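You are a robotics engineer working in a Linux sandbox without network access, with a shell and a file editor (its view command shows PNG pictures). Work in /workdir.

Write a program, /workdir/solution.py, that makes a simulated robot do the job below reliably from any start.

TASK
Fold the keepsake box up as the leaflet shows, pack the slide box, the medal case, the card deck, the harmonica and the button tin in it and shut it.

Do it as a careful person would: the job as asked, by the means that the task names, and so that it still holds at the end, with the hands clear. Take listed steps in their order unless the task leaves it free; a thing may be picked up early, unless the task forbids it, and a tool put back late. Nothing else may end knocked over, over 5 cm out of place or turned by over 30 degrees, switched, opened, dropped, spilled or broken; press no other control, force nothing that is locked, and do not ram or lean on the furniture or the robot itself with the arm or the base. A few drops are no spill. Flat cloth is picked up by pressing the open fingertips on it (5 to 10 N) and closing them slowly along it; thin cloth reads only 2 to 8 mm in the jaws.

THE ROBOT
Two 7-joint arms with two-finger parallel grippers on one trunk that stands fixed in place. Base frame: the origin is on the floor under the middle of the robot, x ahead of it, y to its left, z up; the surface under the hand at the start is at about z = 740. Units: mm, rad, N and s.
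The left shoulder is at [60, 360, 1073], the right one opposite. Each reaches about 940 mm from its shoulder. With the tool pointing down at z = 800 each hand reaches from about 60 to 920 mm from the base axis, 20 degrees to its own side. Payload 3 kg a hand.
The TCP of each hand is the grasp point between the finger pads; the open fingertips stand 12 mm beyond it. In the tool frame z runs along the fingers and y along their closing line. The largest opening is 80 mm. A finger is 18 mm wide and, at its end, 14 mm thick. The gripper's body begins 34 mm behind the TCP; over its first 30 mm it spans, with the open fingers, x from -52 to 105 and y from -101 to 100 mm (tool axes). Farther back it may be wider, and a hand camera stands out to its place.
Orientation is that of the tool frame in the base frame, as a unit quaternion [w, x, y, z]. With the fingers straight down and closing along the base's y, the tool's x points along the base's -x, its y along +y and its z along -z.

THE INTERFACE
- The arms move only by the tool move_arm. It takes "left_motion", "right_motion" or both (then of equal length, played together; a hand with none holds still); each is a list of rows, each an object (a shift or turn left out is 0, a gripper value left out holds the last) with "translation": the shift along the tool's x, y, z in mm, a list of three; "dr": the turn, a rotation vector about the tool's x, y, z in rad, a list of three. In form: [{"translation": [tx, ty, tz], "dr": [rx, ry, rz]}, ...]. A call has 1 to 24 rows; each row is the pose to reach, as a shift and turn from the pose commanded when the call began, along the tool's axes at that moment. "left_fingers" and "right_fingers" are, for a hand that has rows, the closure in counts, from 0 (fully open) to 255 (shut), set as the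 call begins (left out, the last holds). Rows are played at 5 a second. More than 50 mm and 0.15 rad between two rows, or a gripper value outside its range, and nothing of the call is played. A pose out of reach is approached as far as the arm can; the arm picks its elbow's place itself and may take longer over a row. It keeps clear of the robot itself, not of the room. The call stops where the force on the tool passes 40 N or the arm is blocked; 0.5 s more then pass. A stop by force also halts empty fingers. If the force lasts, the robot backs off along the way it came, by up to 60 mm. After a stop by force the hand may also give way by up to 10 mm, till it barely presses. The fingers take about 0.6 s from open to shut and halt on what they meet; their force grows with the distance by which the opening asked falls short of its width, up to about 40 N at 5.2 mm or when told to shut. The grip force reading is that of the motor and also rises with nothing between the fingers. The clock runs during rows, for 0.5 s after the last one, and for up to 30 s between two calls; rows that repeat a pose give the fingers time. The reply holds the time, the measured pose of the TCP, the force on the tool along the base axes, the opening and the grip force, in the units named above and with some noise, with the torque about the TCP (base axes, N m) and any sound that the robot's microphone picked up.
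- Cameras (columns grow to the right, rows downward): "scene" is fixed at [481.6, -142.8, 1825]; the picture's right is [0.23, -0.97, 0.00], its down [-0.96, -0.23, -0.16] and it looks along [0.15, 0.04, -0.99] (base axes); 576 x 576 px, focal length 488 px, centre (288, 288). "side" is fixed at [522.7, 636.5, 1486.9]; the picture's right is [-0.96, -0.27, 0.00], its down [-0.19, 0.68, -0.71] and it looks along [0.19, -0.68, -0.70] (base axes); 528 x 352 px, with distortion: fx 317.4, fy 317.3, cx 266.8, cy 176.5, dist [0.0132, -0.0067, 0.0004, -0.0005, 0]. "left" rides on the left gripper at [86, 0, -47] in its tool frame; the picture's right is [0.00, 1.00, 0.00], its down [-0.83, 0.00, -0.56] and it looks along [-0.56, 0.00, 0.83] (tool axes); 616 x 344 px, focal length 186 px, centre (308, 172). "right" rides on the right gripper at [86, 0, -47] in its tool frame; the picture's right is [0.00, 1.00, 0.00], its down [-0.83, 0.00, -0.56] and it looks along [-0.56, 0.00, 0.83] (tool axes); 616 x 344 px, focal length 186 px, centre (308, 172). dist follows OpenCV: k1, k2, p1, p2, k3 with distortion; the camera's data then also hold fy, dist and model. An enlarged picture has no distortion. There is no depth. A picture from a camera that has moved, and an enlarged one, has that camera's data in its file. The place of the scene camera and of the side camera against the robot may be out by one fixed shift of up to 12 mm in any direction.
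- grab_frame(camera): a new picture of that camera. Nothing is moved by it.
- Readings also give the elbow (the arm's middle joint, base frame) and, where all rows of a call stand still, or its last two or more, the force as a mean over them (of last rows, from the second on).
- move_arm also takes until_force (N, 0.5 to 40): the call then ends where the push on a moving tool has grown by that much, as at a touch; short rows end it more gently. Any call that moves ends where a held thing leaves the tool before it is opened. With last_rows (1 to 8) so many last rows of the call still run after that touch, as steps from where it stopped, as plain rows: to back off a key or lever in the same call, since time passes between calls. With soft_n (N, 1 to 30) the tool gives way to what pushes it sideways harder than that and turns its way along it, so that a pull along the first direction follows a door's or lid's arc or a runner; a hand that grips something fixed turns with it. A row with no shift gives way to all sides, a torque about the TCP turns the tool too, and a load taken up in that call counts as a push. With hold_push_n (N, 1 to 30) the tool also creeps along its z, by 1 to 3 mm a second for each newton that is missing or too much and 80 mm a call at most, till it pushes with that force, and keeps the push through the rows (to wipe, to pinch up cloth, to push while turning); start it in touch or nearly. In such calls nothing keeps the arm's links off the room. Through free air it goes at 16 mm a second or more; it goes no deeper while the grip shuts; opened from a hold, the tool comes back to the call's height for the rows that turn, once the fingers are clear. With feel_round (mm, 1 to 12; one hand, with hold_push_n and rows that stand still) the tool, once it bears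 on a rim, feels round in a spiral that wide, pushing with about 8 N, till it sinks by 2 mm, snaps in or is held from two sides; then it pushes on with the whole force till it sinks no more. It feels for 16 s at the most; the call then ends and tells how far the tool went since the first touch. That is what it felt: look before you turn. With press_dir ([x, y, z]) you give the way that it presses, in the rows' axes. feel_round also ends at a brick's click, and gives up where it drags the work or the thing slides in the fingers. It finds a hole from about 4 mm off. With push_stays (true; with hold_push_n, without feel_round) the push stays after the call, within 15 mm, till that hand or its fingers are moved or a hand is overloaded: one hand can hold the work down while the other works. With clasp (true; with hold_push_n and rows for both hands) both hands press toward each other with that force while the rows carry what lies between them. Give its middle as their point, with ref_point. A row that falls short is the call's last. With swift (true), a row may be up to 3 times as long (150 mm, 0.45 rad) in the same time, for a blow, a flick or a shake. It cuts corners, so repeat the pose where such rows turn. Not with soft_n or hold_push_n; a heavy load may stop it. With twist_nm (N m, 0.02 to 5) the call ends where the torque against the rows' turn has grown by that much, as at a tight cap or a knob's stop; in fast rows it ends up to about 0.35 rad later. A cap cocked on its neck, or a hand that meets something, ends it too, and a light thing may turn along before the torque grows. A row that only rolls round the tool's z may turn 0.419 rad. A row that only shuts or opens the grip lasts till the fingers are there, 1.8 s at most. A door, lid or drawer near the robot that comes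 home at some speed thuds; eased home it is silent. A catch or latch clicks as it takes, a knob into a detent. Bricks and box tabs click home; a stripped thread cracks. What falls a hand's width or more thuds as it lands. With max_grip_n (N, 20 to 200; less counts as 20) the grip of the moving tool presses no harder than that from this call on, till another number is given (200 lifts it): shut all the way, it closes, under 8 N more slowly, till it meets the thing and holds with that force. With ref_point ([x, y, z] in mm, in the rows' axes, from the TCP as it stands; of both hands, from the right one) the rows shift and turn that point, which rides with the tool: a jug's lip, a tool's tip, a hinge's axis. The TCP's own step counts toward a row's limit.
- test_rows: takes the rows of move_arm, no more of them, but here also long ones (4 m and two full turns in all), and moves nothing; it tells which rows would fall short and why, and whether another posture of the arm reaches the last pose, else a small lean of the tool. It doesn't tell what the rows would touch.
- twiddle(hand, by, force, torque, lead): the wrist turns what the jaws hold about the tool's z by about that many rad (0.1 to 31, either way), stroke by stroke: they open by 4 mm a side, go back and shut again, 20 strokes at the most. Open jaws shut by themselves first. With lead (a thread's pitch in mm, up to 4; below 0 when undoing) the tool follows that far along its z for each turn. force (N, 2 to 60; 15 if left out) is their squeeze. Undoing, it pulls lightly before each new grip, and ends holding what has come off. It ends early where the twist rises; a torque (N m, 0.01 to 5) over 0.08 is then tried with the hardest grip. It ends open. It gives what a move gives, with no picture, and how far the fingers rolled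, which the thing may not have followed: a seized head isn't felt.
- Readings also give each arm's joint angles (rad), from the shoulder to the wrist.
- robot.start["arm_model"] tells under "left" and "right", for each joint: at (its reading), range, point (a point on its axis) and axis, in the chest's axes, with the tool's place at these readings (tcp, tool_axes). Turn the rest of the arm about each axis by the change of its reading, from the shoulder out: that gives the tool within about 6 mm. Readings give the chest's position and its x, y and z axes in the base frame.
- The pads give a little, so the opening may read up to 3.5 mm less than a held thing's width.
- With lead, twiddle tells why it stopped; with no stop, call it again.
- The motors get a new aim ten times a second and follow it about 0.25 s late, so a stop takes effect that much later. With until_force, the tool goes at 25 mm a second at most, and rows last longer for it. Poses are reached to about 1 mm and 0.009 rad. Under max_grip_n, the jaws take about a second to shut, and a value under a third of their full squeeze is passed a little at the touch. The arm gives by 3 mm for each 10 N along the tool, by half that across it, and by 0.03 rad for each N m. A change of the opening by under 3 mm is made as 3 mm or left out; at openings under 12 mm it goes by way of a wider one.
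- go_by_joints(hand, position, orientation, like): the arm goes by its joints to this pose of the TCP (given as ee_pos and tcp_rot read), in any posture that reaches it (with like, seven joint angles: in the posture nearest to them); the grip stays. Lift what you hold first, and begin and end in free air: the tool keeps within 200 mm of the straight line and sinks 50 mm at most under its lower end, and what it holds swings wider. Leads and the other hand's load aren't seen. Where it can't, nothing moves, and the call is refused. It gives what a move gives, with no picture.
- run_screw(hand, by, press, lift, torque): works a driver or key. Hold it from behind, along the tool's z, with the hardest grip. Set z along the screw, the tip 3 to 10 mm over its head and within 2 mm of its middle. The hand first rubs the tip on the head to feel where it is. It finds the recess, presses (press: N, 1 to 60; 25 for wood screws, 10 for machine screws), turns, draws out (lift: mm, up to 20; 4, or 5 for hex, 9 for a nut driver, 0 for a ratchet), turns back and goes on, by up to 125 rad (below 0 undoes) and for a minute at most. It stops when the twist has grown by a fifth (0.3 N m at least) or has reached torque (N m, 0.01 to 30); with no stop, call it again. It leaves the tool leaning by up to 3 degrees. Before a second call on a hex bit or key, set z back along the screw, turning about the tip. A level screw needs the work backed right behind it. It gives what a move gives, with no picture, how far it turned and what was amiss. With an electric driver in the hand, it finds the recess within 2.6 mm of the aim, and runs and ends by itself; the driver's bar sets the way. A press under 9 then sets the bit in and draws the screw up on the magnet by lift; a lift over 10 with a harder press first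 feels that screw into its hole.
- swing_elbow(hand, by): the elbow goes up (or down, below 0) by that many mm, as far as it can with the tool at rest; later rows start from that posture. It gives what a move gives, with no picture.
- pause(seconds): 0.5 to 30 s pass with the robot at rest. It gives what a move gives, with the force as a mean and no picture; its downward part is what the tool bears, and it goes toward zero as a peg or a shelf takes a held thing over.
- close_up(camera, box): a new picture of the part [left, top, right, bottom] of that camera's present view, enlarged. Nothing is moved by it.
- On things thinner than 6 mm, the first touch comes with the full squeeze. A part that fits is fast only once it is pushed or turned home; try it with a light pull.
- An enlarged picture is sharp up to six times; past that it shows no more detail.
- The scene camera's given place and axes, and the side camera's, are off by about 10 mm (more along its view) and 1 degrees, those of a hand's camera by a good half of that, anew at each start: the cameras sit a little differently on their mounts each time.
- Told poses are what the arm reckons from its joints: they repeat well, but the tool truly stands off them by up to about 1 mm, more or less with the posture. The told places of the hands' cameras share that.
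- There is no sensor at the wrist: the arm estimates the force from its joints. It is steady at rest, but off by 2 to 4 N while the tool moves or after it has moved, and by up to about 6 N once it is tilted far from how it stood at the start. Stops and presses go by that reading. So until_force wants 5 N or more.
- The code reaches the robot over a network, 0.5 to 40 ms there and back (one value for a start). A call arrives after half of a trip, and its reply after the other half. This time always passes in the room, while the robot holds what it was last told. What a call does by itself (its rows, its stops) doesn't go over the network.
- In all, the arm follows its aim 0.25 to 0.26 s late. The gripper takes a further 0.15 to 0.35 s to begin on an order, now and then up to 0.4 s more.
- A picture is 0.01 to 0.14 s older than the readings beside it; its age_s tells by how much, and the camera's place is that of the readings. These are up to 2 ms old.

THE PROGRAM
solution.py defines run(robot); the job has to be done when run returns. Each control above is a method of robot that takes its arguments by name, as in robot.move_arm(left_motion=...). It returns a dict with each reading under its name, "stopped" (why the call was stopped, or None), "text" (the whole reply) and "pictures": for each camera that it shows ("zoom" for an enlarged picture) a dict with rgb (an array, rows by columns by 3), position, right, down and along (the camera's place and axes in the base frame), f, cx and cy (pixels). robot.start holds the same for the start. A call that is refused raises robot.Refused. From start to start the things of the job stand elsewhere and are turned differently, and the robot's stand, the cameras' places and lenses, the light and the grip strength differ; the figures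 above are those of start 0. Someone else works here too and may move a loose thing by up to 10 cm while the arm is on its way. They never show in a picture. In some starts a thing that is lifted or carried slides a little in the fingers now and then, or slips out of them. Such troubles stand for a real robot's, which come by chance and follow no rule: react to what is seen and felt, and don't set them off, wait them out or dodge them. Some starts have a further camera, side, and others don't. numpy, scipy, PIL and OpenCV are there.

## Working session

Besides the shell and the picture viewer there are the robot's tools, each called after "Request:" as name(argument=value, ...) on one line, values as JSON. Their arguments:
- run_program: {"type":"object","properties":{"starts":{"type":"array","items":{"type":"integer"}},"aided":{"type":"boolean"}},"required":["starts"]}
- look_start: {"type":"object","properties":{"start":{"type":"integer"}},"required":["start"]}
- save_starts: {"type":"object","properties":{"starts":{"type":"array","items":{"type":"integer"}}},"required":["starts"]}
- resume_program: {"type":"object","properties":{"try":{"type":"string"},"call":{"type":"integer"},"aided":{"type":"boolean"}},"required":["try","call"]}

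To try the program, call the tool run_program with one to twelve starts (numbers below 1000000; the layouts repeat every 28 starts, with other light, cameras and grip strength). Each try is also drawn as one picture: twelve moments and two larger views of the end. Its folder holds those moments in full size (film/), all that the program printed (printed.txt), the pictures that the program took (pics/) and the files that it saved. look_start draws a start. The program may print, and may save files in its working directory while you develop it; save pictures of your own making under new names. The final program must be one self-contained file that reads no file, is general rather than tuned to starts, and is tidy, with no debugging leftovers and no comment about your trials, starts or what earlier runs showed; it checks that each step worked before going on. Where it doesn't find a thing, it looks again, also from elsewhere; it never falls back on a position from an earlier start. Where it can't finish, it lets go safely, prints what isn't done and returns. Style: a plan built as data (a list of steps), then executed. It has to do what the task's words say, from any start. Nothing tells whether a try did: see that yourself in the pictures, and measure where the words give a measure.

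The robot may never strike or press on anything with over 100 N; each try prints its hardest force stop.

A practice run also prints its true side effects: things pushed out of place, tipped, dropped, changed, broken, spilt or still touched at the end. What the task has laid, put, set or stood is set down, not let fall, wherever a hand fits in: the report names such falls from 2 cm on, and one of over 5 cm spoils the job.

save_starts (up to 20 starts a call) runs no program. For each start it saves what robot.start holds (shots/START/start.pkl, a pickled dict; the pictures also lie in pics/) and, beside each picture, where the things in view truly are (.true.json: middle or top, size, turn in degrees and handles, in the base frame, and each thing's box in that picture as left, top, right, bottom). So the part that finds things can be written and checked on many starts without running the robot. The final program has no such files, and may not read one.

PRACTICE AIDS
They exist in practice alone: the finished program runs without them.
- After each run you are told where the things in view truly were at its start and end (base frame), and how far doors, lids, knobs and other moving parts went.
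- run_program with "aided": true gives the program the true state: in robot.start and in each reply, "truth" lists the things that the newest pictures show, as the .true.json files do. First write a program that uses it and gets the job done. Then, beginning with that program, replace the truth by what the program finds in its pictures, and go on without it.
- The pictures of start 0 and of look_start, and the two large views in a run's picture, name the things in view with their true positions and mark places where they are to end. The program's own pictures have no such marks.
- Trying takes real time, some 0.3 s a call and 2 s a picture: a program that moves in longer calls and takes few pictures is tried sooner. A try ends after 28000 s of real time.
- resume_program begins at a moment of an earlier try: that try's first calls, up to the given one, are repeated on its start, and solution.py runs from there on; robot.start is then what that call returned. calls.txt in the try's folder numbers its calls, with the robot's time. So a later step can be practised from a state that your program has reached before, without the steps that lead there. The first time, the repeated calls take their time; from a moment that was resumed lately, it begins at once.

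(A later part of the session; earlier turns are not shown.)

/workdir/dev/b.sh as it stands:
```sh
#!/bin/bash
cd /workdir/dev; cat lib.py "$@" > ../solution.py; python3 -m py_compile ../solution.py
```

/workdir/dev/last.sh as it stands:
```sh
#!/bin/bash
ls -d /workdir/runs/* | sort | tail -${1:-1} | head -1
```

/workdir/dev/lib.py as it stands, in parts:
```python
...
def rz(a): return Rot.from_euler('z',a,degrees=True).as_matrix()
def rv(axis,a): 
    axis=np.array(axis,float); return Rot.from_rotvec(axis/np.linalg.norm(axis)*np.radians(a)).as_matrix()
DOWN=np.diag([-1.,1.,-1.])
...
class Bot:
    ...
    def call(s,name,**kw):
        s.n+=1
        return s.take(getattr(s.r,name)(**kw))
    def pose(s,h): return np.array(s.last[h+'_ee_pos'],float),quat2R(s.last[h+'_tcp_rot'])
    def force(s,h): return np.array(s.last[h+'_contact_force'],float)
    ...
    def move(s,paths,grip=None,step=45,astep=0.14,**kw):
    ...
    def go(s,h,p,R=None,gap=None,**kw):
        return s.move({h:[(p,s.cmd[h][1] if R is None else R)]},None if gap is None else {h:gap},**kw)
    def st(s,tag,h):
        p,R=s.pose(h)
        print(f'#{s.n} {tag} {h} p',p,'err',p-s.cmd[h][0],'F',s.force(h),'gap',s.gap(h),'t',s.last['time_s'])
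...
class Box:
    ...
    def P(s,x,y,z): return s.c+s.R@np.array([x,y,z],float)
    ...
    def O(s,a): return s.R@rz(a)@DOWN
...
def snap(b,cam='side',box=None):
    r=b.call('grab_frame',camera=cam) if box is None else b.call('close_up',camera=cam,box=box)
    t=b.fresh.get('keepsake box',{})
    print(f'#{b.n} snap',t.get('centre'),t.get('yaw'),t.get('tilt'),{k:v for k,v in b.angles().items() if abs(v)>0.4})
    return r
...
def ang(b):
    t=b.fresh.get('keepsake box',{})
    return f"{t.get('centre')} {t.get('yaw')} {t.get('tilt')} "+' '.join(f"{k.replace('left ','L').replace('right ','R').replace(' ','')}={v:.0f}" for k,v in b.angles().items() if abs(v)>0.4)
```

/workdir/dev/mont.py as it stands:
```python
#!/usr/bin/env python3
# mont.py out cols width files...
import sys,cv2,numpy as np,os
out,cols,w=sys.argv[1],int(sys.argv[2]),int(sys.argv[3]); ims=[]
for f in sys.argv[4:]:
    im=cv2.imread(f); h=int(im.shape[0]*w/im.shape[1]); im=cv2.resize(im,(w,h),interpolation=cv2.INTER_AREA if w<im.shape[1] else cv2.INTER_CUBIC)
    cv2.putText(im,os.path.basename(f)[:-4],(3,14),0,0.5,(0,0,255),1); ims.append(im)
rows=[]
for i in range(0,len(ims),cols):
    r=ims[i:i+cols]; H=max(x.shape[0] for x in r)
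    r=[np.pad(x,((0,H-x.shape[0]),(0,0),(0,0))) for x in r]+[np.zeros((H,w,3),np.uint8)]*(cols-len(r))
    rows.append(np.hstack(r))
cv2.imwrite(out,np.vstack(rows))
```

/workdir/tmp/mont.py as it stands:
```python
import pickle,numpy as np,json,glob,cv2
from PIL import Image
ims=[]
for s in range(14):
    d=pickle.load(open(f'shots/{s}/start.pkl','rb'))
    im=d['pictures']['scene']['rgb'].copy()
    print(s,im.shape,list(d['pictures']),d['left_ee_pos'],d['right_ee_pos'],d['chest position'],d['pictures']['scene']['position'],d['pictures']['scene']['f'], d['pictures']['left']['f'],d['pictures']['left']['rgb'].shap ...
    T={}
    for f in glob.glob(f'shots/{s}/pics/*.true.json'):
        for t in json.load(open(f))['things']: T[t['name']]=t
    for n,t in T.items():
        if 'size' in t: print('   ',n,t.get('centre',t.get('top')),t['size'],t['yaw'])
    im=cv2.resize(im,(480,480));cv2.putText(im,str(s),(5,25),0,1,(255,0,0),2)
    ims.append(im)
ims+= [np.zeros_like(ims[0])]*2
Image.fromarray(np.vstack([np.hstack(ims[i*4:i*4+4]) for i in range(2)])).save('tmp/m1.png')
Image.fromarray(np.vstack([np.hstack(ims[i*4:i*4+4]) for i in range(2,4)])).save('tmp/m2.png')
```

Request:
run_program(starts=[0], aided=true)

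```text
start 0: the program ran to its end; ended at 14 s after 20 calls; force stops 0; side effects: keep box is still touched; picture: runs/007_start0/film.png
truly, at the start (base frame, mm): keepsake box middle [678.0, -171.0, 741.0], turned 12.0 degrees; slide box middle [614.0, 346.0, 750.0], turned 165.0 degrees; keepsake box inside top [678.0, -169.0, 743.0], turned 12.0 degrees; medal case middle [750.0, 326.0, 750.0], turned -110.0 degrees; card deck middle [568.0, -459.0, 749.0], turned -84.0 degrees; harmonica middle [729.0, -497.0, 749.0], turned 48.0 degrees; button tin middle [844.0, -459.0, 750.0], turned 35.0 degrees; keepsake box left lid wing middle [510.0, 63.0, 741.0], turned to 0.0 degrees (shut 90.0, open 0.0); keepsake box lid middle [626.0, 83.0, 741.0], turned to 0.0 degrees (shut 90.0, open 0.0); keepsake box left back ear middle [527.0, -68.0, 741.0], turned to 0.0 degrees (shut 90.0, open 0.0); keepsake box back wall middle [652.0, -41.0, 741.0], turned to -0.0 degrees (shut 90.0, open 0.0); keepsake box lid flap middle [601.0, 203.0, 741.0], turned to 0.0 degrees (shut 90.0, open 0.0); keepsake box right lid wing middle [740.0, 110.0, 741.0], turned to 0.0 degrees (shut 90.0, open 0.0); keepsake box left front ear middle [581.0, -326.0, 741.0], turned to -0.0 degrees (shut 90.0, open 0.0); keepsake box left side middle [554.0, -197.0, 741.0], turned to 0.0 degrees (shut 90.0, open 0.0); keepsake box right back ear middle [776.0, -16.0, 741.0], turned to 0.0 degrees (shut 90.0, open 0.0)
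truly, at the end (base frame, mm): keepsake box middle [680.0, -171.0, 741.0], turned 12.0 degrees; slide box middle [614.0, 346.0, 750.0], turned 165.0 degrees; keepsake box inside top [680.0, -169.0, 743.0], turned 12.0 degrees; medal case middle [750.0, 326.0, 750.0], turned -110.0 degrees; card deck middle [568.0, -459.0, 749.0], turned -84.0 degrees; harmonica middle [729.0, -497.0, 749.0], turned 48.0 degrees; button tin middle [844.0, -459.0, 750.0], turned 35.0 degrees; keepsake box back wall middle [653.0, -42.0, 741.0], turned to 0.0 degrees (shut 90.0, open 0.0); keepsake box left side middle [556.0, -197.0, 742.0], turned to 0.4 degrees (shut 90.0, open 0.0); keepsake box left front ear middle [584.0, -327.0, 742.0], turned to 0.0 degrees (shut 90.0, open 0.0); keepsake box left back ear middle [529.0, -69.0, 742.0], turned to 0.1 degrees (shut 90.0, open 0.0); keepsake box right side middle [805.0, -145.0, 742.0], turned to 0.0 degrees (shut 90.0, open 0.0); keepsake box front wall middle [708.0, -300.0, 742.0], turned to 0.0 degrees (shut 90.0, open 0.0); keepsake box right back ear middle [777.0, -16.0, 742.0], turned to 0.0 degrees (shut 90.0, open 0.0); keepsake box wall top middle [714.0, -329.0, 742.0], turned to -0.0 degrees (shut 90.0, open 0.0); keepsake box inner wall middle [720.0, -356.0, 742.0], turned to -0.0 degrees (shut 90.0, open 0.0)
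truly, parts that move: keepsake box left lid wing turns from 90 (shut) to 0 (open) degrees: 0 at the start, 0 to 0 on the way, 0 at the end; keepsake box lid turns from 90 (shut) to 0 (open) degrees: 0 at the start, 0 to 0 on the way, -0 at the end; keepsake box left back ear turns from 90 (shut) to 0 (open) degrees: 0 at the start, 0 to 0.1 on the way, 0.1 at the end; keepsake box back wall turns from 90 (shut) to 0 (open) degrees: -0 at the start, -0 to -0 on the way, 0 at the end; keepsake box lid flap turns from 90 (shut) to 0 (open) degrees: 0 at the start, 0 to 0 on the way, 0 at the end; keepsake box right lid wing turns from 90 (shut) to 0 (open) degrees: 0 at the start, 0 to 0 on the way, 0 at the end; keepsake box left front ear turns from 90 (shut) to 0 (open) degrees: -0 at the start, -0 to -0 on the way, 0 at the end; keepsake box left side turns from 90 (shut) to 0 (open) degrees: 0 at the start, 0 to 0.4 on the way, 0.4 at the end
#3 hold left p [ 646.3 -117.2  757.5] err [ 0.3 -0.7  6.5] F [-2.   0.5 11.5] gap 80.0 t 4.7
#5 snap [679.0, -171.0, 741.0] 12.0 0 {}
#6 164 right p [ 529.5 -263.   752.1] err [-0.6  0.8 -0.4] F [-1.8 -0.9  1.5] gap 0.0 t 6.1
#7 162 right p [ 531.2 -263.9  752.3] err [-0.8 -0.5 -0.2] F [-2.1  0.6  0.2] gap 0.0 t 6.9
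#8 161 right p [ 532.8 -263.3  752.7] err [-0.2 -0.1  0.2] F [-2.1  0.1 -0.5] gap 0.0 t 7.6
#9 160 right p [ 532.9 -263.3  752.7] err [-1.1 -0.3  0.2] F [-4.1 -1.1 -0.6] gap 0.0 t 8.3
#10 159 right p [ 534.2 -263.1  752.7] err [-0.7 -0.4  0.2] F [-4.1 -2.1  0.2] gap 0.0 t 9.0
#11 snap [680.0, -171.0, 741.0] 12.0 0 {}
#12 3 right p [ 534.3 -263.   755.3] err [-0.1 -0.1  0.2] F [ 0.  -0.8  0.8] gap 0.0 t 9.7
[680.0, -171.0, 741.0] 12.0 0 
#13 6 right p [ 534.  -262.9  757.3] err [-0.6 -0.1 -0.3] F [-1.2 -0.9 -0.1] gap 0.0 t 10.4
[680.0, -171.0, 741.0] 12.0 0 
#14 10 right p [ 535.  -262.5  760.8] err [-0.1  0.2 -0.2] F [-0.7 -0.3 -0.2] gap 0.0 t 11.1
[680.0, -171.0, 741.0] 12.0 0 
#15 snap [680.0, -171.0, 741.0] 12.0 0 {}
#16 20 right p [ 536.6 -262.2  769.3] err [-0.7  0.1  0. ] F [-1.  -0.6 -1. ] gap 0.0 t 11.8
[680.0, -171.0, 741.0] 12.0 0 
#17 30 right p [ 540.7 -261.   777.3] err [-0.1  0.5  0.3] F [-1.  -0.1  0. ] gap 0.0 t 12.5
[680.0, -171.0, 741.0] 12.0 0 
#18 45 right p [ 547.7 -259.6  787.2] err [-0.7  0.3  0.1] F [-1.6 -0.2 -0.5] gap 0.0 t 13.2
[680.0, -171.0, 741.0] 12.0 0 
#19 60 right p [ 558.  -257.9  795.2] err [-0.3 -0.1  0.3] F [-1.8  0.1 -1.4] gap 0.0 t 14.0
[680.0, -171.0, 741.0] 12.0 0 
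#20 snap [680.0, -171.0, 741.0] 12.0 0 {}
#20 60 left p [ 647.4 -116.9  757.4] err [ 1.4 -0.4  6.4] F [-0.2  0.6 11.5] gap 80.0 t 14.0
```

```bash
cd /workdir; d=$(dev/last.sh); dev/mont.py tmp/m.png 2 616 $(ls $d/pics/*right.png | tail -n +2)
```

```text
(no output)
```

View /workdir/tmp/m.png

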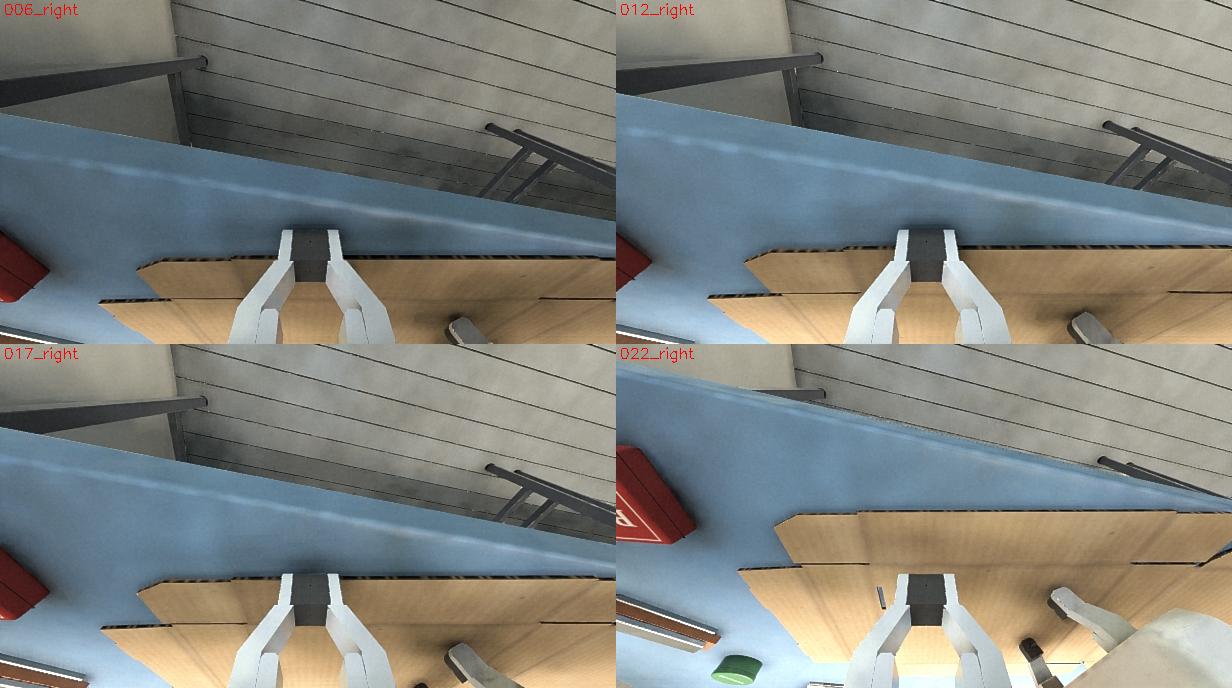

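```bash
cd /workdir; cat >> dev/lib.py <<'EOF'
def line(b,tag,h):
    p,R=b.pose(h); print(f'#{b.n} {tag} e',p-b.cmd[h][0],'F',b.force(h),ang(b))
EOF
cat > dev/e2.py <<'EOF'
def run(robot):
    b=Bot(robot); B=Box(b); O=B.O(0)
    OL=B.R@rv([1,0,0],-20)@rz(-90)@DOWN
    b.move({'left':[(B.P(20,100,120),OL)],'right':[(B.P(-170,-60,120),O)]},{'left':80,'right':0})
    b.move({'left':[(B.P(20,40,25),OL)],'right':[(B.P(-170,-60,25),O)]})
    b.go('left',B.P(20,40,5));b.st('hold','left')
    snap(b,'right')
    for name,R,off,gap in (('xface',O,[-9,0,12],0),('xface8',B.R@rv([0,1,0],-8)@rz(0)@DOWN,[-9,0,12],0),('pad',B.R@rv([0,1,0],-4)@rz(90)@DOWN,[0,-40,12],80)):
        c=b.fresh['keepsake box']['centre'];B.c[:2]=c[:2]
        off=np.array(off,float)
        if name=='pad': off[1]=-40*np.sign((B.R.T@R)[0,1])
        zz={'xface':0.3,'xface8':2.5,'pad':1.0}[name]
        T=lambda x,z:B.P(-x,-70,z)-R@off
        b.go('right',T(160,20),R,gap=gap)
        b.go('right',T(158,zz));line(b,name,'right')
        for x in (152,150,148,146):
            b.go('right',T(x,zz));line(b,x,'right')
        for a in (3,6,12,20):
            r_=146-101.6
            b.go('right',T(101.6+r_*np.cos(np.radians(a)),zz+r_*np.sin(np.radians(a))));line(b,a,'right')
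        snap(b,'right')
        b.go('right',T(165,20));line(b,'rel','right');b.st('','left')
EOF
dev/b.sh e2.py
```

```text
(no output)
```

Request:
run_program(starts=[0], aided=true)

```text
start 0: the program ran to its end; ended at 32 s after 40 calls; force stops 1, the hardest at 40 N; side effects: keep box is still touched; picture: runs/008_start0/film.png
truly, at the start (base frame, mm): keepsake box middle [678.0, -171.0, 741.0], turned 12.0 degrees; slide box middle [614.0, 346.0, 750.0], turned 165.0 degrees; keepsake box inside top [678.0, -169.0, 743.0], turned 12.0 degrees; medal case middle [750.0, 326.0, 750.0], turned -110.0 degrees; card deck middle [568.0, -459.0, 749.0], turned -84.0 degrees; harmonica middle [729.0, -497.0, 749.0], turned 48.0 degrees; button tin middle [844.0, -459.0, 750.0], turned 35.0 degrees; keepsake box left lid wing middle [510.0, 63.0, 741.0], turned to 0.0 degrees (shut 90.0, open 0.0); keepsake box lid middle [626.0, 83.0, 741.0], turned to 0.0 degrees (shut 90.0, open 0.0); keepsake box left back ear middle [527.0, -68.0, 741.0], turned to 0.0 degrees (shut 90.0, open 0.0); keepsake box back wall middle [652.0, -41.0, 741.0], turned to -0.0 degrees (shut 90.0, open 0.0); keepsake box lid flap middle [601.0, 203.0, 741.0], turned to 0.0 degrees (shut 90.0, open 0.0); keepsake box right lid wing middle [740.0, 110.0, 741.0], turned to 0.0 degrees (shut 90.0, open 0.0); keepsake box left front ear middle [581.0, -326.0, 741.0], turned to -0.0 degrees (shut 90.0, open 0.0); keepsake box left side middle [554.0, -197.0, 741.0], turned to 0.0 degrees (shut 90.0, open 0.0); keepsake box right back ear middle [776.0, -16.0, 741.0], turned to 0.0 degrees (shut 90.0, open 0.0)
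truly, at the end (base frame, mm): keepsake box middle [692.0, -167.0, 741.0], turned 14.0 degrees; slide box middle [614.0, 346.0, 750.0], turned 165.0 degrees; keepsake box inside top [692.0, -166.0, 743.0], turned 14.0 degrees; medal case middle [750.0, 326.0, 750.0], turned -110.0 degrees; card deck middle [568.0, -459.0, 749.0], turned -84.0 degrees; harmonica middle [729.0, -497.0, 749.0], turned 48.0 degrees; button tin middle [844.0, -459.0, 750.0], turned 35.0 degrees; keepsake box left side middle [569.0, -198.0, 742.0], turned to 0.0 degrees (shut 90.0, open 0.0); keepsake box left front ear middle [601.0, -326.0, 742.0], turned to 0.0 degrees (shut 90.0, open 0.0); keepsake box back wall middle [661.0, -39.0, 741.0], turned to -0.0 degrees (shut 90.0, open 0.0); keepsake box right side middle [816.0, -137.0, 742.0], turned to 0.0 degrees (shut 90.0, open 0.0); keepsake box right back ear middle [784.0, -9.0, 742.0], turned to 0.0 degrees (shut 90.0, open 0.0); keepsake box front wall middle [724.0, -296.0, 742.0], turned to 0.0 degrees (shut 90.0, open 0.0); keepsake box left back ear middle [537.0, -70.0, 742.0], turned to 0.2 degrees (shut 90.0, open 0.0); keepsake box wall top middle [731.0, -324.0, 742.0], turned to -0.0 degrees (shut 90.0, open 0.0); keepsake box inner wall middle [738.0, -351.0, 742.0], turned to -0.0 degrees (shut 90.0, open 0.0)
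truly, parts that move: keepsake box left lid wing turns from 90 (shut) to 0 (open) degrees: 0 at the start, 0 to 0 on the way, 0 at the end; keepsake box lid turns from 90 (shut) to 0 (open) degrees: 0 at the start, 0 to 0 on the way, 0 at the end; keepsake box left back ear turns from 90 (shut) to 0 (open) degrees: 0 at the start, 0 to 0.2 on the way, 0.2 at the end; keepsake box back wall turns from 90 (shut) to 0 (open) degrees: -0 at the start, -0 to -0 on the way, -0 at the end; keepsake box lid flap turns from 90 (shut) to 0 (open) degrees: 0 at the start, 0 to 0 on the way, 0 at the end; keepsake box right lid wing turns from 90 (shut) to 0 (open) degrees: 0 at the start, 0 to 0 on the way, 0 at the end; keepsake box left front ear turns from 90 (shut) to 0 (open) degrees: -0 at the start, -0 to -0 on the way, 0 at the end; keepsake box left side turns from 90 (shut) to 0 (open) degrees: 0 at the start, 0 to 0.1 on the way, 0 at the end
 -0.4] [682.0, -170.0, 741.0] 12.0 0 
#9 148 e [-0.3 -0.3 -0.2] F [-2.8 -0.9  1. ] [683.0, -170.0, 742.0] 12.0 0 
#10 146 e [-0.  -0.1 -0.1] F [-2.3 -0.9  1. ] [685.0, -169.0, 741.0] 13.0 0 
#11 3 e [-0.   0.1 -0.4] F [-1.4 -0.8  0.1] [685.0, -169.0, 741.0] 13.0 0 
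#12 6 e [-0.3 -0.1 -0.5] F [-1.3  0.8  0. ] [685.0, -169.0, 741.0] 13.0 0 
#13 12 e [ 0.1  0.3 -0.8] F [-2.2  0.4 -0.2] [685.0, -169.0, 741.0] 13.0 0 
#14 20 e [-0.6  0.1 -0.2] F [-0.6 -0.5 -0.4] [685.0, -169.0, 741.0] 13.0 0 
#15 snap [685.0, -169.0, 741.0] 13.0 0 {}
#16 rel e [-0.1 -0.3 -0.2] F [-0.5 -0.4  1.2] [685.0, -169.0, 741.0] 13.0 0 
#16  left p [ 689.8 -127.7  757.6] err [ 0.1 -0.2  0. ] F [-0.3 -0.8 -1.6] gap 80.0 t 12.7
#18 xface8 e [ 0.2 -0.2 -0.2] F [-0.6 -0.5  1.4] [685.0, -169.0, 741.0] 13.0 0 
#19 152 e [ 0.2 -0.3  0.1] F [-1.9 -1.3  2. ] [685.0, -169.0, 742.0] 13.0 0 
#20 150 e [-0.6 -0.3  0.1] F [-2.7 -0.6  1.2] [685.0, -169.0, 742.0] 13.0 0 
#21 148 e [-0.5 -0.4  0.4] F [-2.7 -0.8  1.2] [686.0, -169.0, 742.0] 13.0 0 
#22 146 e [-0.4 -0.3  0.1] F [-3.4 -1.7  4.5] [687.0, -168.0, 742.0] 13.0 0 
#23 3 e [ 0.2  0.2 -0.8] F [-1.3  0.1  1.4] [687.0, -168.0, 741.0] 13.0 0 
#24 6 e [ 0.3  0.2 -0.4] F [-1.8  0.  -0.2] [687.0, -168.0, 741.0] 13.0 0 
#25 12 e [-0.3  0.1 -0.4] F [-0.2 -0.5  0.9] [687.0, -168.0, 741.0] 13.0 0 
#26 20 e [-0.4 -0.  -0.4] F [-1.6  0.3 -0.9] [687.0, -168.0, 741.0] 13.0 0 
#27 snap [687.0, -168.0, 741.0] 13.0 0 {}
#28 rel e [ 0.5 -0.4  0.3] F [-1.4  0.5  0.4] [687.0, -168.0, 741.0] 13.0 0 
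#28  left p [ 689.8 -127.7  757.6] err [ 0.1 -0.2  0. ] F [-0.1 -1.1 -0.8] gap 80.0 t 20.5
#30 pad e [ 0.4 -0.  -0.1] F [-2.3  0.1  1.2] [688.0, -169.0, 741.0] 13.0 0 
#31 152 e [-0.1 -0.  -0.3] F [-2.5 -2.2  0.1] [688.0, -169.0, 741.0] 13.0 0 
#32 150 e [-0.1 -0.1 -0.1] F [-2.4 -1.   1. ] [689.0, -168.0, 742.0] 13.0 0 
#33 148 e [-0.1  0.1 -0.2] F [-2.3 -1.2  0.2] [691.0, -168.0, 741.0] 14.0 0 
#34 146 e [-0.2  0.2 -0.3] F [-3.4 -0.5  0.6] [692.0, -167.0, 741.0] 14.0 0 
#35 3 e [-0.  -0.1  0. ] F [-1.9  1.   0. ] [692.0, -167.0, 741.0] 14.0 0 
#36 6 e [-0.1  0.1 -0.3] F [-2.  -0.7  0.8] [692.0, -167.0, 741.0] 14.0 0 
#37 12 e [-0.2 -0.5 -0.1] F [-1.6 -1.   1. ] [692.0, -167.0, 742.0] 14.0 0 
#38 20 e [-0.7 -0.1 -0.3] F [-1.7 -1.2  1.2] [692.0, -167.0, 741.0] 14.0 0 
#39 snap [692.0, -167.0, 741.0] 14.0 0 {}
#40 rel e [-0.3  0.8  0. ] F [-1.4  0.1  1.2] [692.0, -167.0, 741.0] 14.0 0 
#40  left p [ 689.8 -127.8  757.6] err [ 0.1 -0.3  0. ] F [-0.2 -0.7  0.9] gap 80.0 t 31.5
```

```bash
cd /workdir; cat >> dev/lib.py <<'EOF'
def press(b,h,n=20):
    R=b.cmd[h][1]
    r=b.move({h:[b.cmd[h]]*6},hold_push_n=n,push_stays=True,press_dir=[float(v) for v in R.T@np.array([0,0,-1.])])
    b.st('press',h)
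EOF
sed -i "s/b.go('left',B.P(20,40,5));b.st('hold','left')/b.go('left',B.P(20,40,19));press(b,'left',25)/" dev/e2.py
dev/b.sh e2.py
```

```text
(no output)
```

Request:
run_program(starts=[0], aided=true)

```text
start 0: the program ran to its end; ended at 35 s after 41 calls; force stops 0; side effects: keep box is still touched; picture: runs/009_start0/film.png
truly, at the start (base frame, mm): keepsake box middle [678.0, -171.0, 741.0], turned 12.0 degrees; slide box middle [614.0, 346.0, 750.0], turned 165.0 degrees; keepsake box inside top [678.0, -169.0, 743.0], turned 12.0 degrees; medal case middle [750.0, 326.0, 750.0], turned -110.0 degrees; card deck middle [568.0, -459.0, 749.0], turned -84.0 degrees; harmonica middle [729.0, -497.0, 749.0], turned 48.0 degrees; button tin middle [844.0, -459.0, 750.0], turned 35.0 degrees; keepsake box left lid wing middle [510.0, 63.0, 741.0], turned to 0.0 degrees (shut 90.0, open 0.0); keepsake box lid middle [626.0, 83.0, 741.0], turned to 0.0 degrees (shut 90.0, open 0.0); keepsake box left back ear middle [527.0, -68.0, 741.0], turned to 0.0 degrees (shut 90.0, open 0.0); keepsake box back wall middle [652.0, -41.0, 741.0], turned to -0.0 degrees (shut 90.0, open 0.0); keepsake box lid flap middle [601.0, 203.0, 741.0], turned to 0.0 degrees (shut 90.0, open 0.0); keepsake box right lid wing middle [740.0, 110.0, 741.0], turned to 0.0 degrees (shut 90.0, open 0.0); keepsake box left front ear middle [581.0, -326.0, 741.0], turned to -0.0 degrees (shut 90.0, open 0.0); keepsake box left side middle [554.0, -197.0, 741.0], turned to 0.0 degrees (shut 90.0, open 0.0); keepsake box right back ear middle [776.0, -16.0, 741.0], turned to 0.0 degrees (shut 90.0, open 0.0)
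truly, at the end (base frame, mm): keepsake box middle [688.0, -170.0, 741.0], turned 14.0 degrees; slide box middle [614.0, 346.0, 750.0], turned 165.0 degrees; keepsake box inside top [688.0, -168.0, 743.0], turned 14.0 degrees; medal case middle [750.0, 326.0, 750.0], turned -110.0 degrees; card deck middle [568.0, -459.0, 749.0], turned -84.0 degrees; harmonica middle [729.0, -497.0, 749.0], turned 48.0 degrees; button tin middle [844.0, -459.0, 750.0], turned 35.0 degrees; keepsake box left side middle [565.0, -201.0, 742.0], turned to 0.0 degrees (shut 90.0, open 0.0); keepsake box left front ear middle [597.0, -329.0, 742.0], turned to 0.0 degrees (shut 90.0, open 0.0); keepsake box back wall middle [656.0, -42.0, 742.0], turned to 0.0 degrees (shut 90.0, open 0.0); keepsake box right side middle [811.0, -139.0, 742.0], turned to 0.0 degrees (shut 90.0, open 0.0); keepsake box right back ear middle [779.0, -11.0, 742.0], turned to 0.1 degrees (shut 90.0, open 0.0); keepsake box front wall middle [720.0, -298.0, 742.0], turned to 0.0 degrees (shut 90.0, open 0.0); keepsake box wall top middle [727.0, -326.0, 742.0], turned to 0.0 degrees (shut 90.0, open 0.0); keepsake box left back ear middle [533.0, -73.0, 742.0], turned to 0.0 degrees (shut 90.0, open 0.0); keepsake box inner wall middle [734.0, -354.0, 742.0], turned to 0.0 degrees (shut 90.0, open 0.0)
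truly, parts that move: keepsake box left lid wing turns from 90 (shut) to 0 (open) degrees: 0 at the start, 0 to 0 on the way, 0 at the end; keepsake box lid turns from 90 (shut) to 0 (open) degrees: 0 at the start, 0 to 0 on the way, 0 at the end; keepsake box left back ear turns from 90 (shut) to 0 (open) degrees: 0 at the start, 0 to 0.1 on the way, 0 at the end; keepsake box back wall turns from 90 (shut) to 0 (open) degrees: -0 at the start, -0 to -0 on the way, 0 at the end; keepsake box lid flap turns from 90 (shut) to 0 (open) degrees: 0 at the start, 0 to 0 on the way, 0 at the end; keepsake box right lid wing turns from 90 (shut) to 0 (open) degrees: 0 at the start, 0 to 0 on the way, 0 at the end; keepsake box left front ear turns from 90 (shut) to 0 (open) degrees: -0 at the start, -0 to -0 on the way, 0 at the end; keepsake box left side turns from 90 (shut) to 0 (open) degrees: 0 at the start, 0 to 8.9 on the way, 0 at the end
 741.0] 12.0 0 
#12 3 e [-2.8 -1.8 -1.4] F [-7.3 -5.1 -0.6] [683.0, -171.0, 741.0] 12.0 0 Lside=1
#13 6 e [-2.5 -1.9 -1.6] F [-8.8 -4.7 -0.8] [683.0, -171.0, 741.0] 12.0 0 Lside=3
#14 12 e [0.3 0.1 0.3] F [-1.5 -1.1 -0.1] [683.0, -171.0, 741.0] 12.0 0 Lside=1
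#15 20 e [ 0.   0.2 -0.3] F [-1.6 -0.1 -0.7] [683.0, -171.0, 741.0] 12.0 0 Lside=1
#16 snap [683.0, -171.0, 741.0] 12.0 0 {'left side': 0.8}
#17 rel e [0.2 0.  0.4] F [-1.8 -0.4 -0.1] [683.0, -171.0, 741.0] 12.0 0 Lside=1
#17  left p [ 693.4 -128.1  757.3] err [ 3.   0.4 -0.2] F [-1.9  1.1 24.1] gap 80.0 t 15.3
#19 xface8 e [ 0.5 -0.1 -0. ] F [-2.5 -0.9  2.1] [683.0, -171.0, 741.0] 12.0 0 Lside=1
#20 152 e [-0.4  0.2 -0.5] F [-2.7 -0.5  0.7] [683.0, -171.0, 741.0] 12.0 0 Lside=1
#21 150 e [-2.  -1.  -0.8] F [-7.8 -1.5  1.7] [683.0, -171.0, 741.0] 12.0 0 Lside=1
#22 148 e [-2.1 -0.8 -0.4] F [-9.7 -2.8  2.9] [685.0, -171.0, 741.0] 13.0 0 Lside=1
#23 146 e [-2.3 -0.3 -0.7] F [-9.7 -2.4  2. ] [686.0, -170.0, 741.0] 13.0 0 Lside=1
#24 3 e [ 0.7 -0.4 -0.1] F [-2.7 -0.8  0.2] [686.0, -170.0, 741.0] 13.0 0 Lside=1
#25 6 e [0.5 0.4 0.1] F [-1.3 -0.1  0.2] [686.0, -170.0, 741.0] 13.0 0 Lside=1
#26 12 e [ 0.4  0.1 -0.1] F [-1.3 -0.8 -0.5] [686.0, -170.0, 741.0] 13.0 0 Lside=1
#27 20 e [ 0.7 -0.2 -0.1] F [-1.8  0.5  0.5] [686.0, -170.0, 741.0] 13.0 0 Lside=1
#28 snap [686.0, -170.0, 741.0] 13.0 0 {'left side': 0.8}
#29 rel e [-0.3 -0.  -0.3] F [-0.5 -0.2  0.3] [686.0, -170.0, 741.0] 13.0 0 Lside=1
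#29  left p [ 694.5 -127.6  757.4] err [ 4.1  0.9 -0.1] F [-0.5  3.2 24.5] gap 79.6 t 23.2
#31 pad e [-0.   0.5 -0.6] F [-2.1 -0.1  1.2] [686.0, -170.0, 741.0] 13.0 0 Lside=1
#32 152 e [-0.1  0.4 -0.2] F [-2.2 -2.7  0.5] [686.0, -170.0, 741.0] 13.0 0 Lside=1
#33 150 e [-1.6  0.1 -0.6] F [-8.  -1.4  0.9] [686.0, -170.0, 741.0] 13.0 0 
#34 148 e [-3.3 -0.4 -0.9] F [-10.6  -2.3   0.7] [686.0, -170.0, 741.0] 13.0 0 
#35 146 e [-3.5 -1.1 -1.2] F [-11.9  -4.5   2.1] [687.0, -170.0, 741.0] 14.0 0 
#36 3 e [-3.1 -1.2 -1.8] F [-11.3  -3.5  -0.1] [687.0, -170.0, 741.0] 14.0 0 Lside=2
#37 6 e [-3.2 -1.1 -1. ] F [-10.   -3.5  -1.1] [687.0, -170.0, 741.0] 14.0 0 Lside=5
#38 12 e [-3.4 -1.5 -2.7] F [-11.6  -3.   -2.5] [687.0, -170.0, 741.0] 14.0 0 Lside=9
#39 20 e [-1.  -0.3  0.2] F [-0.5 -0.7  0. ] [688.0, -170.0, 741.0] 14.0 0 
#40 snap [688.0, -170.0, 741.0] 14.0 0 {}
#41 rel e [-0.7 -0.1 -0.1] F [-0.2 -0.3  0.2] [688.0, -170.0, 741.0] 14.0 0 
#41  left p [ 695.9 -127.3  757.5] err [5.5 1.2 0. ] F [ 1.3  3.7 25.5] gap 79.6 t 34.8
```

```bash
cd /workdir; d=$(dev/last.sh); head -8 $d/printed.txt
```

```text
#4 press left p [ 690.4 -128.5  757.5] err [0. 0. 0.] F [-8.5  3.6 24.3] gap 80.0 t 6.4
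#5 snap [679.0, -171.0, 741.0] 12.0 0 {}
#7 xface e [-0.5 -0.1  0.7] F [-1.1  0.3  0.6] [680.0, -172.0, 741.0] 12.0 0 
#8 152 e [-0.8 -0.3  0.3] F [-4.3 -1.1  1.2] [680.0, -172.0, 741.0] 12.0 0 
#9 150 e [-1.1 -0.8 -0.1] F [-6.2 -2.1  2.2] [681.0, -172.0, 741.0] 12.0 0 
#10 148 e [-1.8 -1.4 -0.2] F [-8.2 -4.4  3.6] [682.0, -172.0, 741.0] 12.0 0 
#11 146 e [-2.8 -1.7  0.1] F [-10.3  -5.9   3.2] [683.0, -171.0, 741.0] 12.0 0 
#12 3 e [-2.8 -1.8 -1.4] F [-7.3 -5.1 -0.6] [683.0, -171.0, 741.0] 12.0 0 Lside=1
```

```bash
cd /workdir; cat > dev/e3.py <<'EOF'
def run(robot):
    b=Bot(robot); B=Box(b)
    OL=B.R@rv([1,0,0],-20)@rz(-90)@DOWN
    R=B.R@rv([0,1,0],-45)@DOWN
    b.move({'left':[(B.P(20,100,120),OL)],'right':[(B.P(-230,-60,120),R)]},{'left':80,'right':0})
    b.go('left',B.P(20,60,19));press(b,'left',10)
    b.go('left',b.cmd['left'][0]+B.R@np.array([-45,0,-2]));press(b,'left',20)
    snap(b,'right')
    c=b.fresh['keepsake box']['centre'];B.c[:2]=c[:2]
    # leading tip edge of closed fingers touches outer face at radius r
    def T(a,r,R):
        a=np.radians(a); u=np.array([-np.cos(a),0,np.sin(a)]); n=np.array([-np.sin(a),0,-np.cos(a)])
        q=np.array([-101.6,-40,1.5])+r*u+1.5*n
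        return B.P(*q)-R@np.array([-8.75,0,12])
    b.go('right',T(-10,75,R),R);b.go('right',T(-10,40,R),R)
    def sweep(aa):
        for a in aa:
            Ra=B.R@rv([0,1,0],-45+max(0,a-10)*0.5)@DOWN
            b.move({'right':[(T(a,40,Ra),Ra)]*2});line(b,a,'right')
    sweep([-10,0,5,10,15,20,25,30,40,20,0,40,60,30,60,80,90,70,50,40])
    snap(b,'right')
    sweep([90,110,90,70,50,110,130,110,90,70])
    b.call('pause',seconds=10);line(b,'pause','right')
    b.call('pause',seconds=30);line(b,'pause','right')
    snap(b,'right')
EOF
python3 - <<'EOF'
s=open('/workdir/dev/lib.py').read()
s=s.replace("""print(f'#{b.n} {tag} e',p-b.cmd[h][0],'F',b.force(h),ang(b))""","""print(f'#{b.n} {tag} F',b.force(h),ang(b))""")
s=s.replace("""f"{t.get('centre')} {t.get('yaw')} {t.get('tilt')} "+""","""' '.join(f'{v:.0f}' for v in list(t.get('centre',[]))+[t.get('yaw',0),t.get('tilt',0)])+' | '+""")
open('/workdir/dev/lib.py','w').write(s)
EOF
dev/b.sh e3.py
```

```text
(no output)
```

Request:
run_program(starts=[5], aided=true)

```text
start 5: the program ran to its end; ended at 82 s after 42 calls; force stops 0; side effects: keep box is still touched; keep box left side is still touched; picture: runs/010_start5/film.png
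truly, at the start (base frame, mm): keepsake box middle [604.0, -97.0, 741.0], turned -6.0 degrees; slide box middle [520.0, 317.0, 750.0], turned -32.0 degrees; keepsake box inside top [604.0, -95.0, 743.0], turned -6.0 degrees; medal case middle [684.0, 371.0, 750.0], turned -71.0 degrees; card deck middle [502.0, -373.0, 749.0], turned -84.0 degrees; harmonica middle [858.0, -383.0, 749.0], turned 59.0 degrees; button tin middle [606.0, -476.0, 750.0], turned -9.0 degrees; keepsake box left front ear middle [464.0, -216.0, 741.0], turned to -0.0 degrees (shut 90.0, open 0.0); keepsake box wall top middle [588.0, -257.0, 741.0], turned to -0.0 degrees (shut 90.0, open 0.0); keepsake box inner wall middle [585.0, -285.0, 741.0], turned to 0.0 degrees (shut 90.0, open 0.0); keepsake box front wall middle [591.0, -228.0, 741.0], turned to -0.0 degrees (shut 90.0, open 0.0); keepsake box left side middle [477.0, -84.0, 741.0], turned to 0.0 degrees (shut 90.0, open 0.0); keepsake box left back ear middle [490.0, 47.0, 741.0], turned to 0.0 degrees (shut 90.0, open 0.0); keepsake box left lid wing middle [512.0, 176.0, 741.0], turned to 0.0 degrees (shut 90.0, open 0.0); keepsake box back wall middle [616.0, 35.0, 741.0], turned to -0.0 degrees (shut 90.0, open 0.0); keepsake box lid middle [629.0, 161.0, 741.0], turned to 0.0 degrees (shut 90.0, open 0.0)
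truly, at the end (base frame, mm): keepsake box middle [572.0, -93.0, 741.0], turned -4.0 degrees; slide box middle [482.0, 325.0, 750.0], turned -29.0 degrees; keepsake box inside top [572.0, -92.0, 743.0], turned -4.0 degrees; medal case middle [684.0, 371.0, 750.0], turned -71.0 degrees; card deck middle [502.0, -373.0, 749.0], turned -84.0 degrees; harmonica middle [858.0, -383.0, 749.0], turned 59.0 degrees; button tin middle [606.0, -476.0, 750.0], turned -9.0 degrees; keepsake box left side middle [461.0, -86.0, 765.0], turned to 68.8 degrees (shut 90.0, open 0.0); keepsake box back wall middle [581.0, 39.0, 741.0], turned to 0.0 degrees (shut 90.0, open 0.0); keepsake box left front ear middle [452.0, -218.0, 765.0], turned to -0.0 degrees (shut 90.0, open 0.0); keepsake box right side middle [699.0, -102.0, 742.0], turned to 0.1 degrees (shut 90.0, open 0.0); keepsake box right back ear middle [707.0, 29.0, 742.0], turned to 0.1 degrees (shut 90.0, open 0.0); keepsake box left back ear middle [470.0, 46.0, 765.0], turned to 0.1 degrees (shut 90.0, open 0.0); keepsake box front wall middle [563.0, -225.0, 742.0], turned to 0.0 degrees (shut 90.0, open 0.0); keepsake box wall top middle [561.0, -254.0, 742.0], turned to -0.0 degrees (shut 90.0, open 0.0); keepsake box lid middle [589.0, 165.0, 741.0], turned to -0.0 degrees (shut 90.0, open 0.0)
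truly, parts that move: keepsake box left front ear turns from 90 (shut) to 0 (open) degrees: -0 at the start, -0 to -0 on the way, -0 at the end; keepsake box wall top turns from 90 (shut) to 0 (open) degrees: -0 at the start, -0 to -0 on the way, -0 at the end; keepsake box inner wall turns from 90 (shut) to 0 (open) degrees: 0 at the start, 0 to 0 on the way, 0 at the end; keepsake box front wall turns from 90 (shut) to 0 (open) degrees: -0 at the start, -0 to -0 on the way, 0 at the end; keepsake box left side turns from 90 (shut) to 0 (open) degrees: 0 at the start, 0 to 92 on the way, 68.8 at the end; keepsake box left back ear turns from 90 (shut) to 0 (open) degrees: 0 at the start, 0 to 0.1 on the way, 0.1 at the end; keepsake box left lid wing turns from 90 (shut) to 0 (open) degrees: 0 at the start, 0 to 0 on the way, 0 at the end; keepsake box back wall turns from 90 (shut) to 0 (open) degrees: -0 at the start, -0 to -0 on the way, 0 at the end
8] 571 -93 741 -4 0 | Lside=15
#13 15 F [-4.4 -3.  -3.2] 571 -93 741 -4 0 | Lside=18
#14 20 F [-5.5 -2.2 -4.5] 571 -93 741 -4 0 | Lside=23
#15 25 F [-3.8 -3.7 -3.3] 571 -93 741 -4 0 | Lside=28
#16 30 F [-6.1 -1.4 -3.3] 571 -93 741 -4 0 | Lside=32
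#17 40 F [-3.7 -0.6 -3.5] 571 -93 741 -4 0 | Lside=41
#18 20 F [-2.1  0.7 -1. ] 571 -93 741 -4 0 | Lside=24
#19 0 F [ 0.  -1.4  3.3] 571 -93 741 -4 0 | Lside=17
#20 40 F [-2.8 -1.4 -4.9] 571 -93 741 -4 0 | Lside=41
#21 60 F [-2.1 -1.5 -4.1] 571 -93 741 -4 0 | Lside=58
#22 30 F [-2.4  0.4  1.2] 571 -93 741 -4 0 | Lside=33
#23 60 F [-2.3  1.5 -6.3] 571 -93 741 -4 0 | Lside=59
#24 80 F [-2.4  0.9 -4.5] 571 -93 741 -4 0 | Lside=76
#25 90 F [-5.6  0.2 -3. ] 571 -93 741 -4 0 | Lside=84
#26 70 F [-1.3  0.1 -0.4] 571 -93 741 -4 0 | Lside=68
#27 50 F [ 0.6 -1.3  0.8] 571 -93 741 -4 0 | Lside=51
#28 40 F [-2.5 -1.9  0.7] 571 -93 741 -4 0 | Lside=42
#29 snap [571.0, -93.0, 741.0] -4.0 0 {'left side': 41.9}
#30 90 F [-4.  -0.5 -4.2] 572 -93 741 -4 0 | Lside=84
  [short] right [-16.3   1.2  -0.4] ['left_still pressing with:20', 'right hand out of reach, approached as far as the arm can:row 1 (row 1: the arm would meet the other arm; short by 7.0 mm and 0.07 rad)']
#31 110 F [-4.6 -1.1 -2.5] 572 -93 741 -4 0 | Lside=85
#32 90 F [-3.5 -0.5 -3. ] 572 -93 741 -4 0 | Lside=85
#33 70 F [-1.  -0.6  0.9] 572 -93 741 -4 0 | Lside=70
#34 50 F [-0.3  0.  -0.1] 572 -93 741 -4 0 | Lside=52
  [short] right [-10.7   0.9  -2.9] ['left_still pressing with:20', 'right hand out of reach, approached as far as the arm can:row 4 (row 4: the arm would meet the other arm; short by 12.0 mm and 0.14 rad)']
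#35 110 F [-4.5  0.6 -1.1] 572 -93 741 -4 0 | Lside=92
  [short] right [-25.2   2.6   2.4] ['left_still pressing with:20', 'right hand out of reach, approached as far as the arm can:row 1 (row 1: the arm would meet the other arm; short by 8.0 mm and 0.105 rad)']
#36 130 F [-4.6  0.4 -1.1] 572 -93 741 -4 0 | Lside=92
  [short] right [-10.7   1.   -2.9] ['left_still pressing with:20', 'right hand out of reach, approached as far as the arm can:row 1 (row 1: the arm would meet the other arm; short by 11.0 mm and 0.122 rad)']
#37 110 F [-4.4  0.5 -1.2] 572 -93 741 -4 0 | Lside=92
#38 90 F [-3.9 -0.5 -0.7] 572 -93 741 -4 0 | Lside=85
#39 70 F [-1.6  0.5  1.8] 572 -93 741 -4 0 | Lside=69
#40 pause F [-1.3  0.5  1.3] 572 -93 741 -4 0 | Lside=69
#41 pause F [-1.5  0.2  1.3] 572 -93 741 -4 0 | Lside=69
#42 snap [572.0, -93.0, 741.0] -4.0 0 {'left side': 68.8}
```

```bash
cd /workdir; d=$(dev/last.sh); head -8 $d/printed.txt;dev/mont.py tmp/m.png 2 616 $(ls $d/pics/*right.png | tail -n +2) $(ls $d/film/* | tail -1)
```

```text
#3 press left p [630.3 -40.3 757.1] err [0. 0. 0.] F [-4.5  1.3 10.8] gap 80.2 t 6.0
#5 press left p [588.9 -35.2 757. ] err [0. 0. 0.] F [ 2.5 -0.2 19.9] gap 79.4 t 8.6
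#6 snap [570.0, -93.0, 741.0] -5.0 0 {}
#9 -10 F [-4.9 -2.5 -0.2] 571 -93 741 -4 0 | Lside=2
#10 0 F [-3.5 -3.5 -1.2] 571 -93 741 -4 0 | Lside=8
#11 5 F [-2.9 -1.1 -2.6] 571 -93 741 -4 0 | Lside=11
#12 10 F [-2.9 -1.6 -4.8] 571 -93 741 -4 0 | Lside=15
#13 15 F [-4.4 -3.  -3.2] 571 -93 741 -4 0 | Lside=18
```

View /workdir/tmp/m.png

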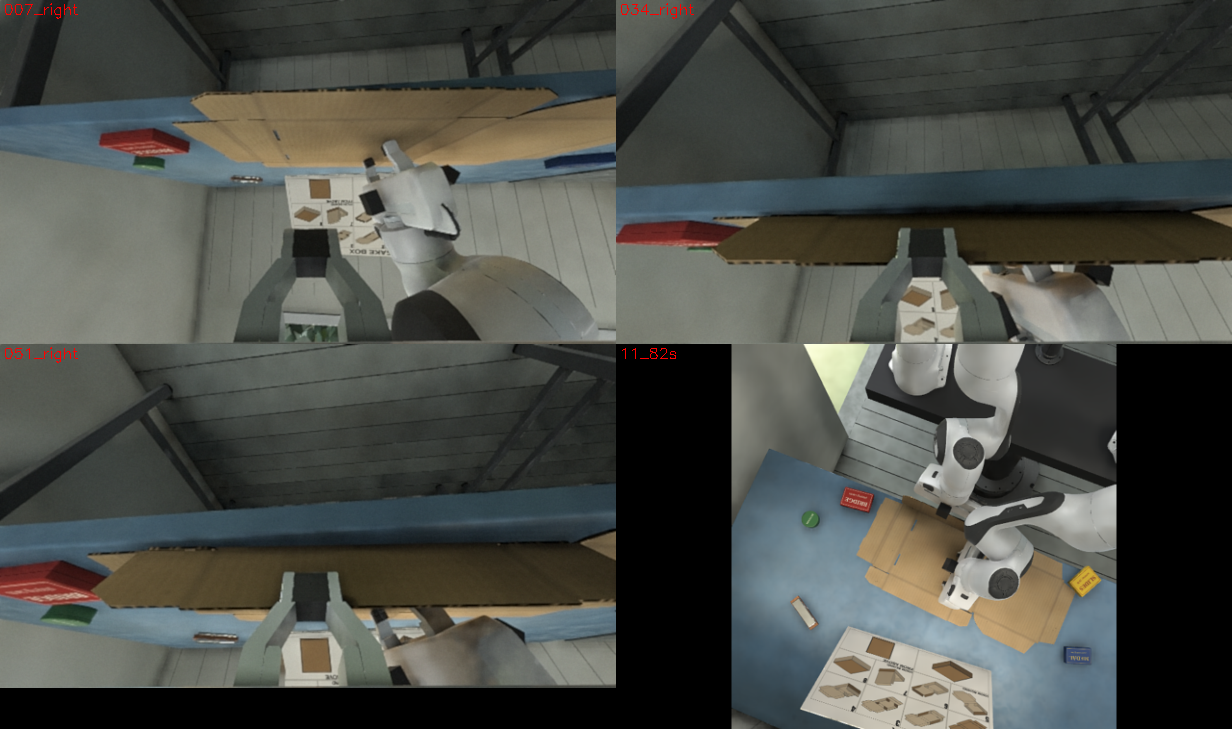

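```bash
cd /workdir; cat > dev/e3.py <<'EOF'
def run(robot):
    b=Bot(robot); B=Box(b)
    OL=B.R@rv([1,0,0],-35)@rz(-90)@DOWN
    R=B.R@rv([0,1,0],-45)@DOWN
    b.move({'left':[(B.P(20,100,120),OL)],'right':[(B.P(-230,-60,120),R)]},{'left':80,'right':0})
    b.go('left',B.P(20,90,19));press(b,'left',10)
    b.go('left',b.cmd['left'][0]+B.R@np.array([-45,0,-1]));press(b,'left',20)
    snap(b,'right')
    c=b.fresh['keepsake box']['centre'];B.c[:2]=c[:2]
    def T(a,r,R):
        a=np.radians(a); u=np.array([-np.cos(a),0,np.sin(a)]); n=np.array([-np.sin(a),0,-np.cos(a)])
        q=np.array([-101.6,-70,1.5])+r*u+1.5*n
        return B.P(*q)-R@np.array([-8.75,0,12])
    b.go('right',T(-10,75,R),R);b.go('right',T(-10,40,R),R)
    cur=[-10]
    def sweep(aa,quiet=False):
        for a in aa:
            P=[]
            for x in np.linspace(cur[0],a,int(abs(a-cur[0])/12)+2)[1:]:
                Ra=B.R@rv([0,1,0],min(0,-45+max(0,x-10)*0.4))@DOWN
                P.append((T(x,38,Ra),Ra))
            cur[0]=a
            b.move({'right':P+P[-1:]});line(b,a,'right')
    sweep([60,0,90,15,90])
    b.call('pause',seconds=20);line(b,'pause','right')
    sweep([15,120,40,135,50,150,60,165,70,175,70,175])
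    b.call('pause',seconds=20);line(b,'pause','right')
    sweep([70])
    b.call('pause',seconds=30);line(b,'pause','right')
    snap(b,'right')
EOF
dev/b.sh e3.py
```

```text
(no output)
```

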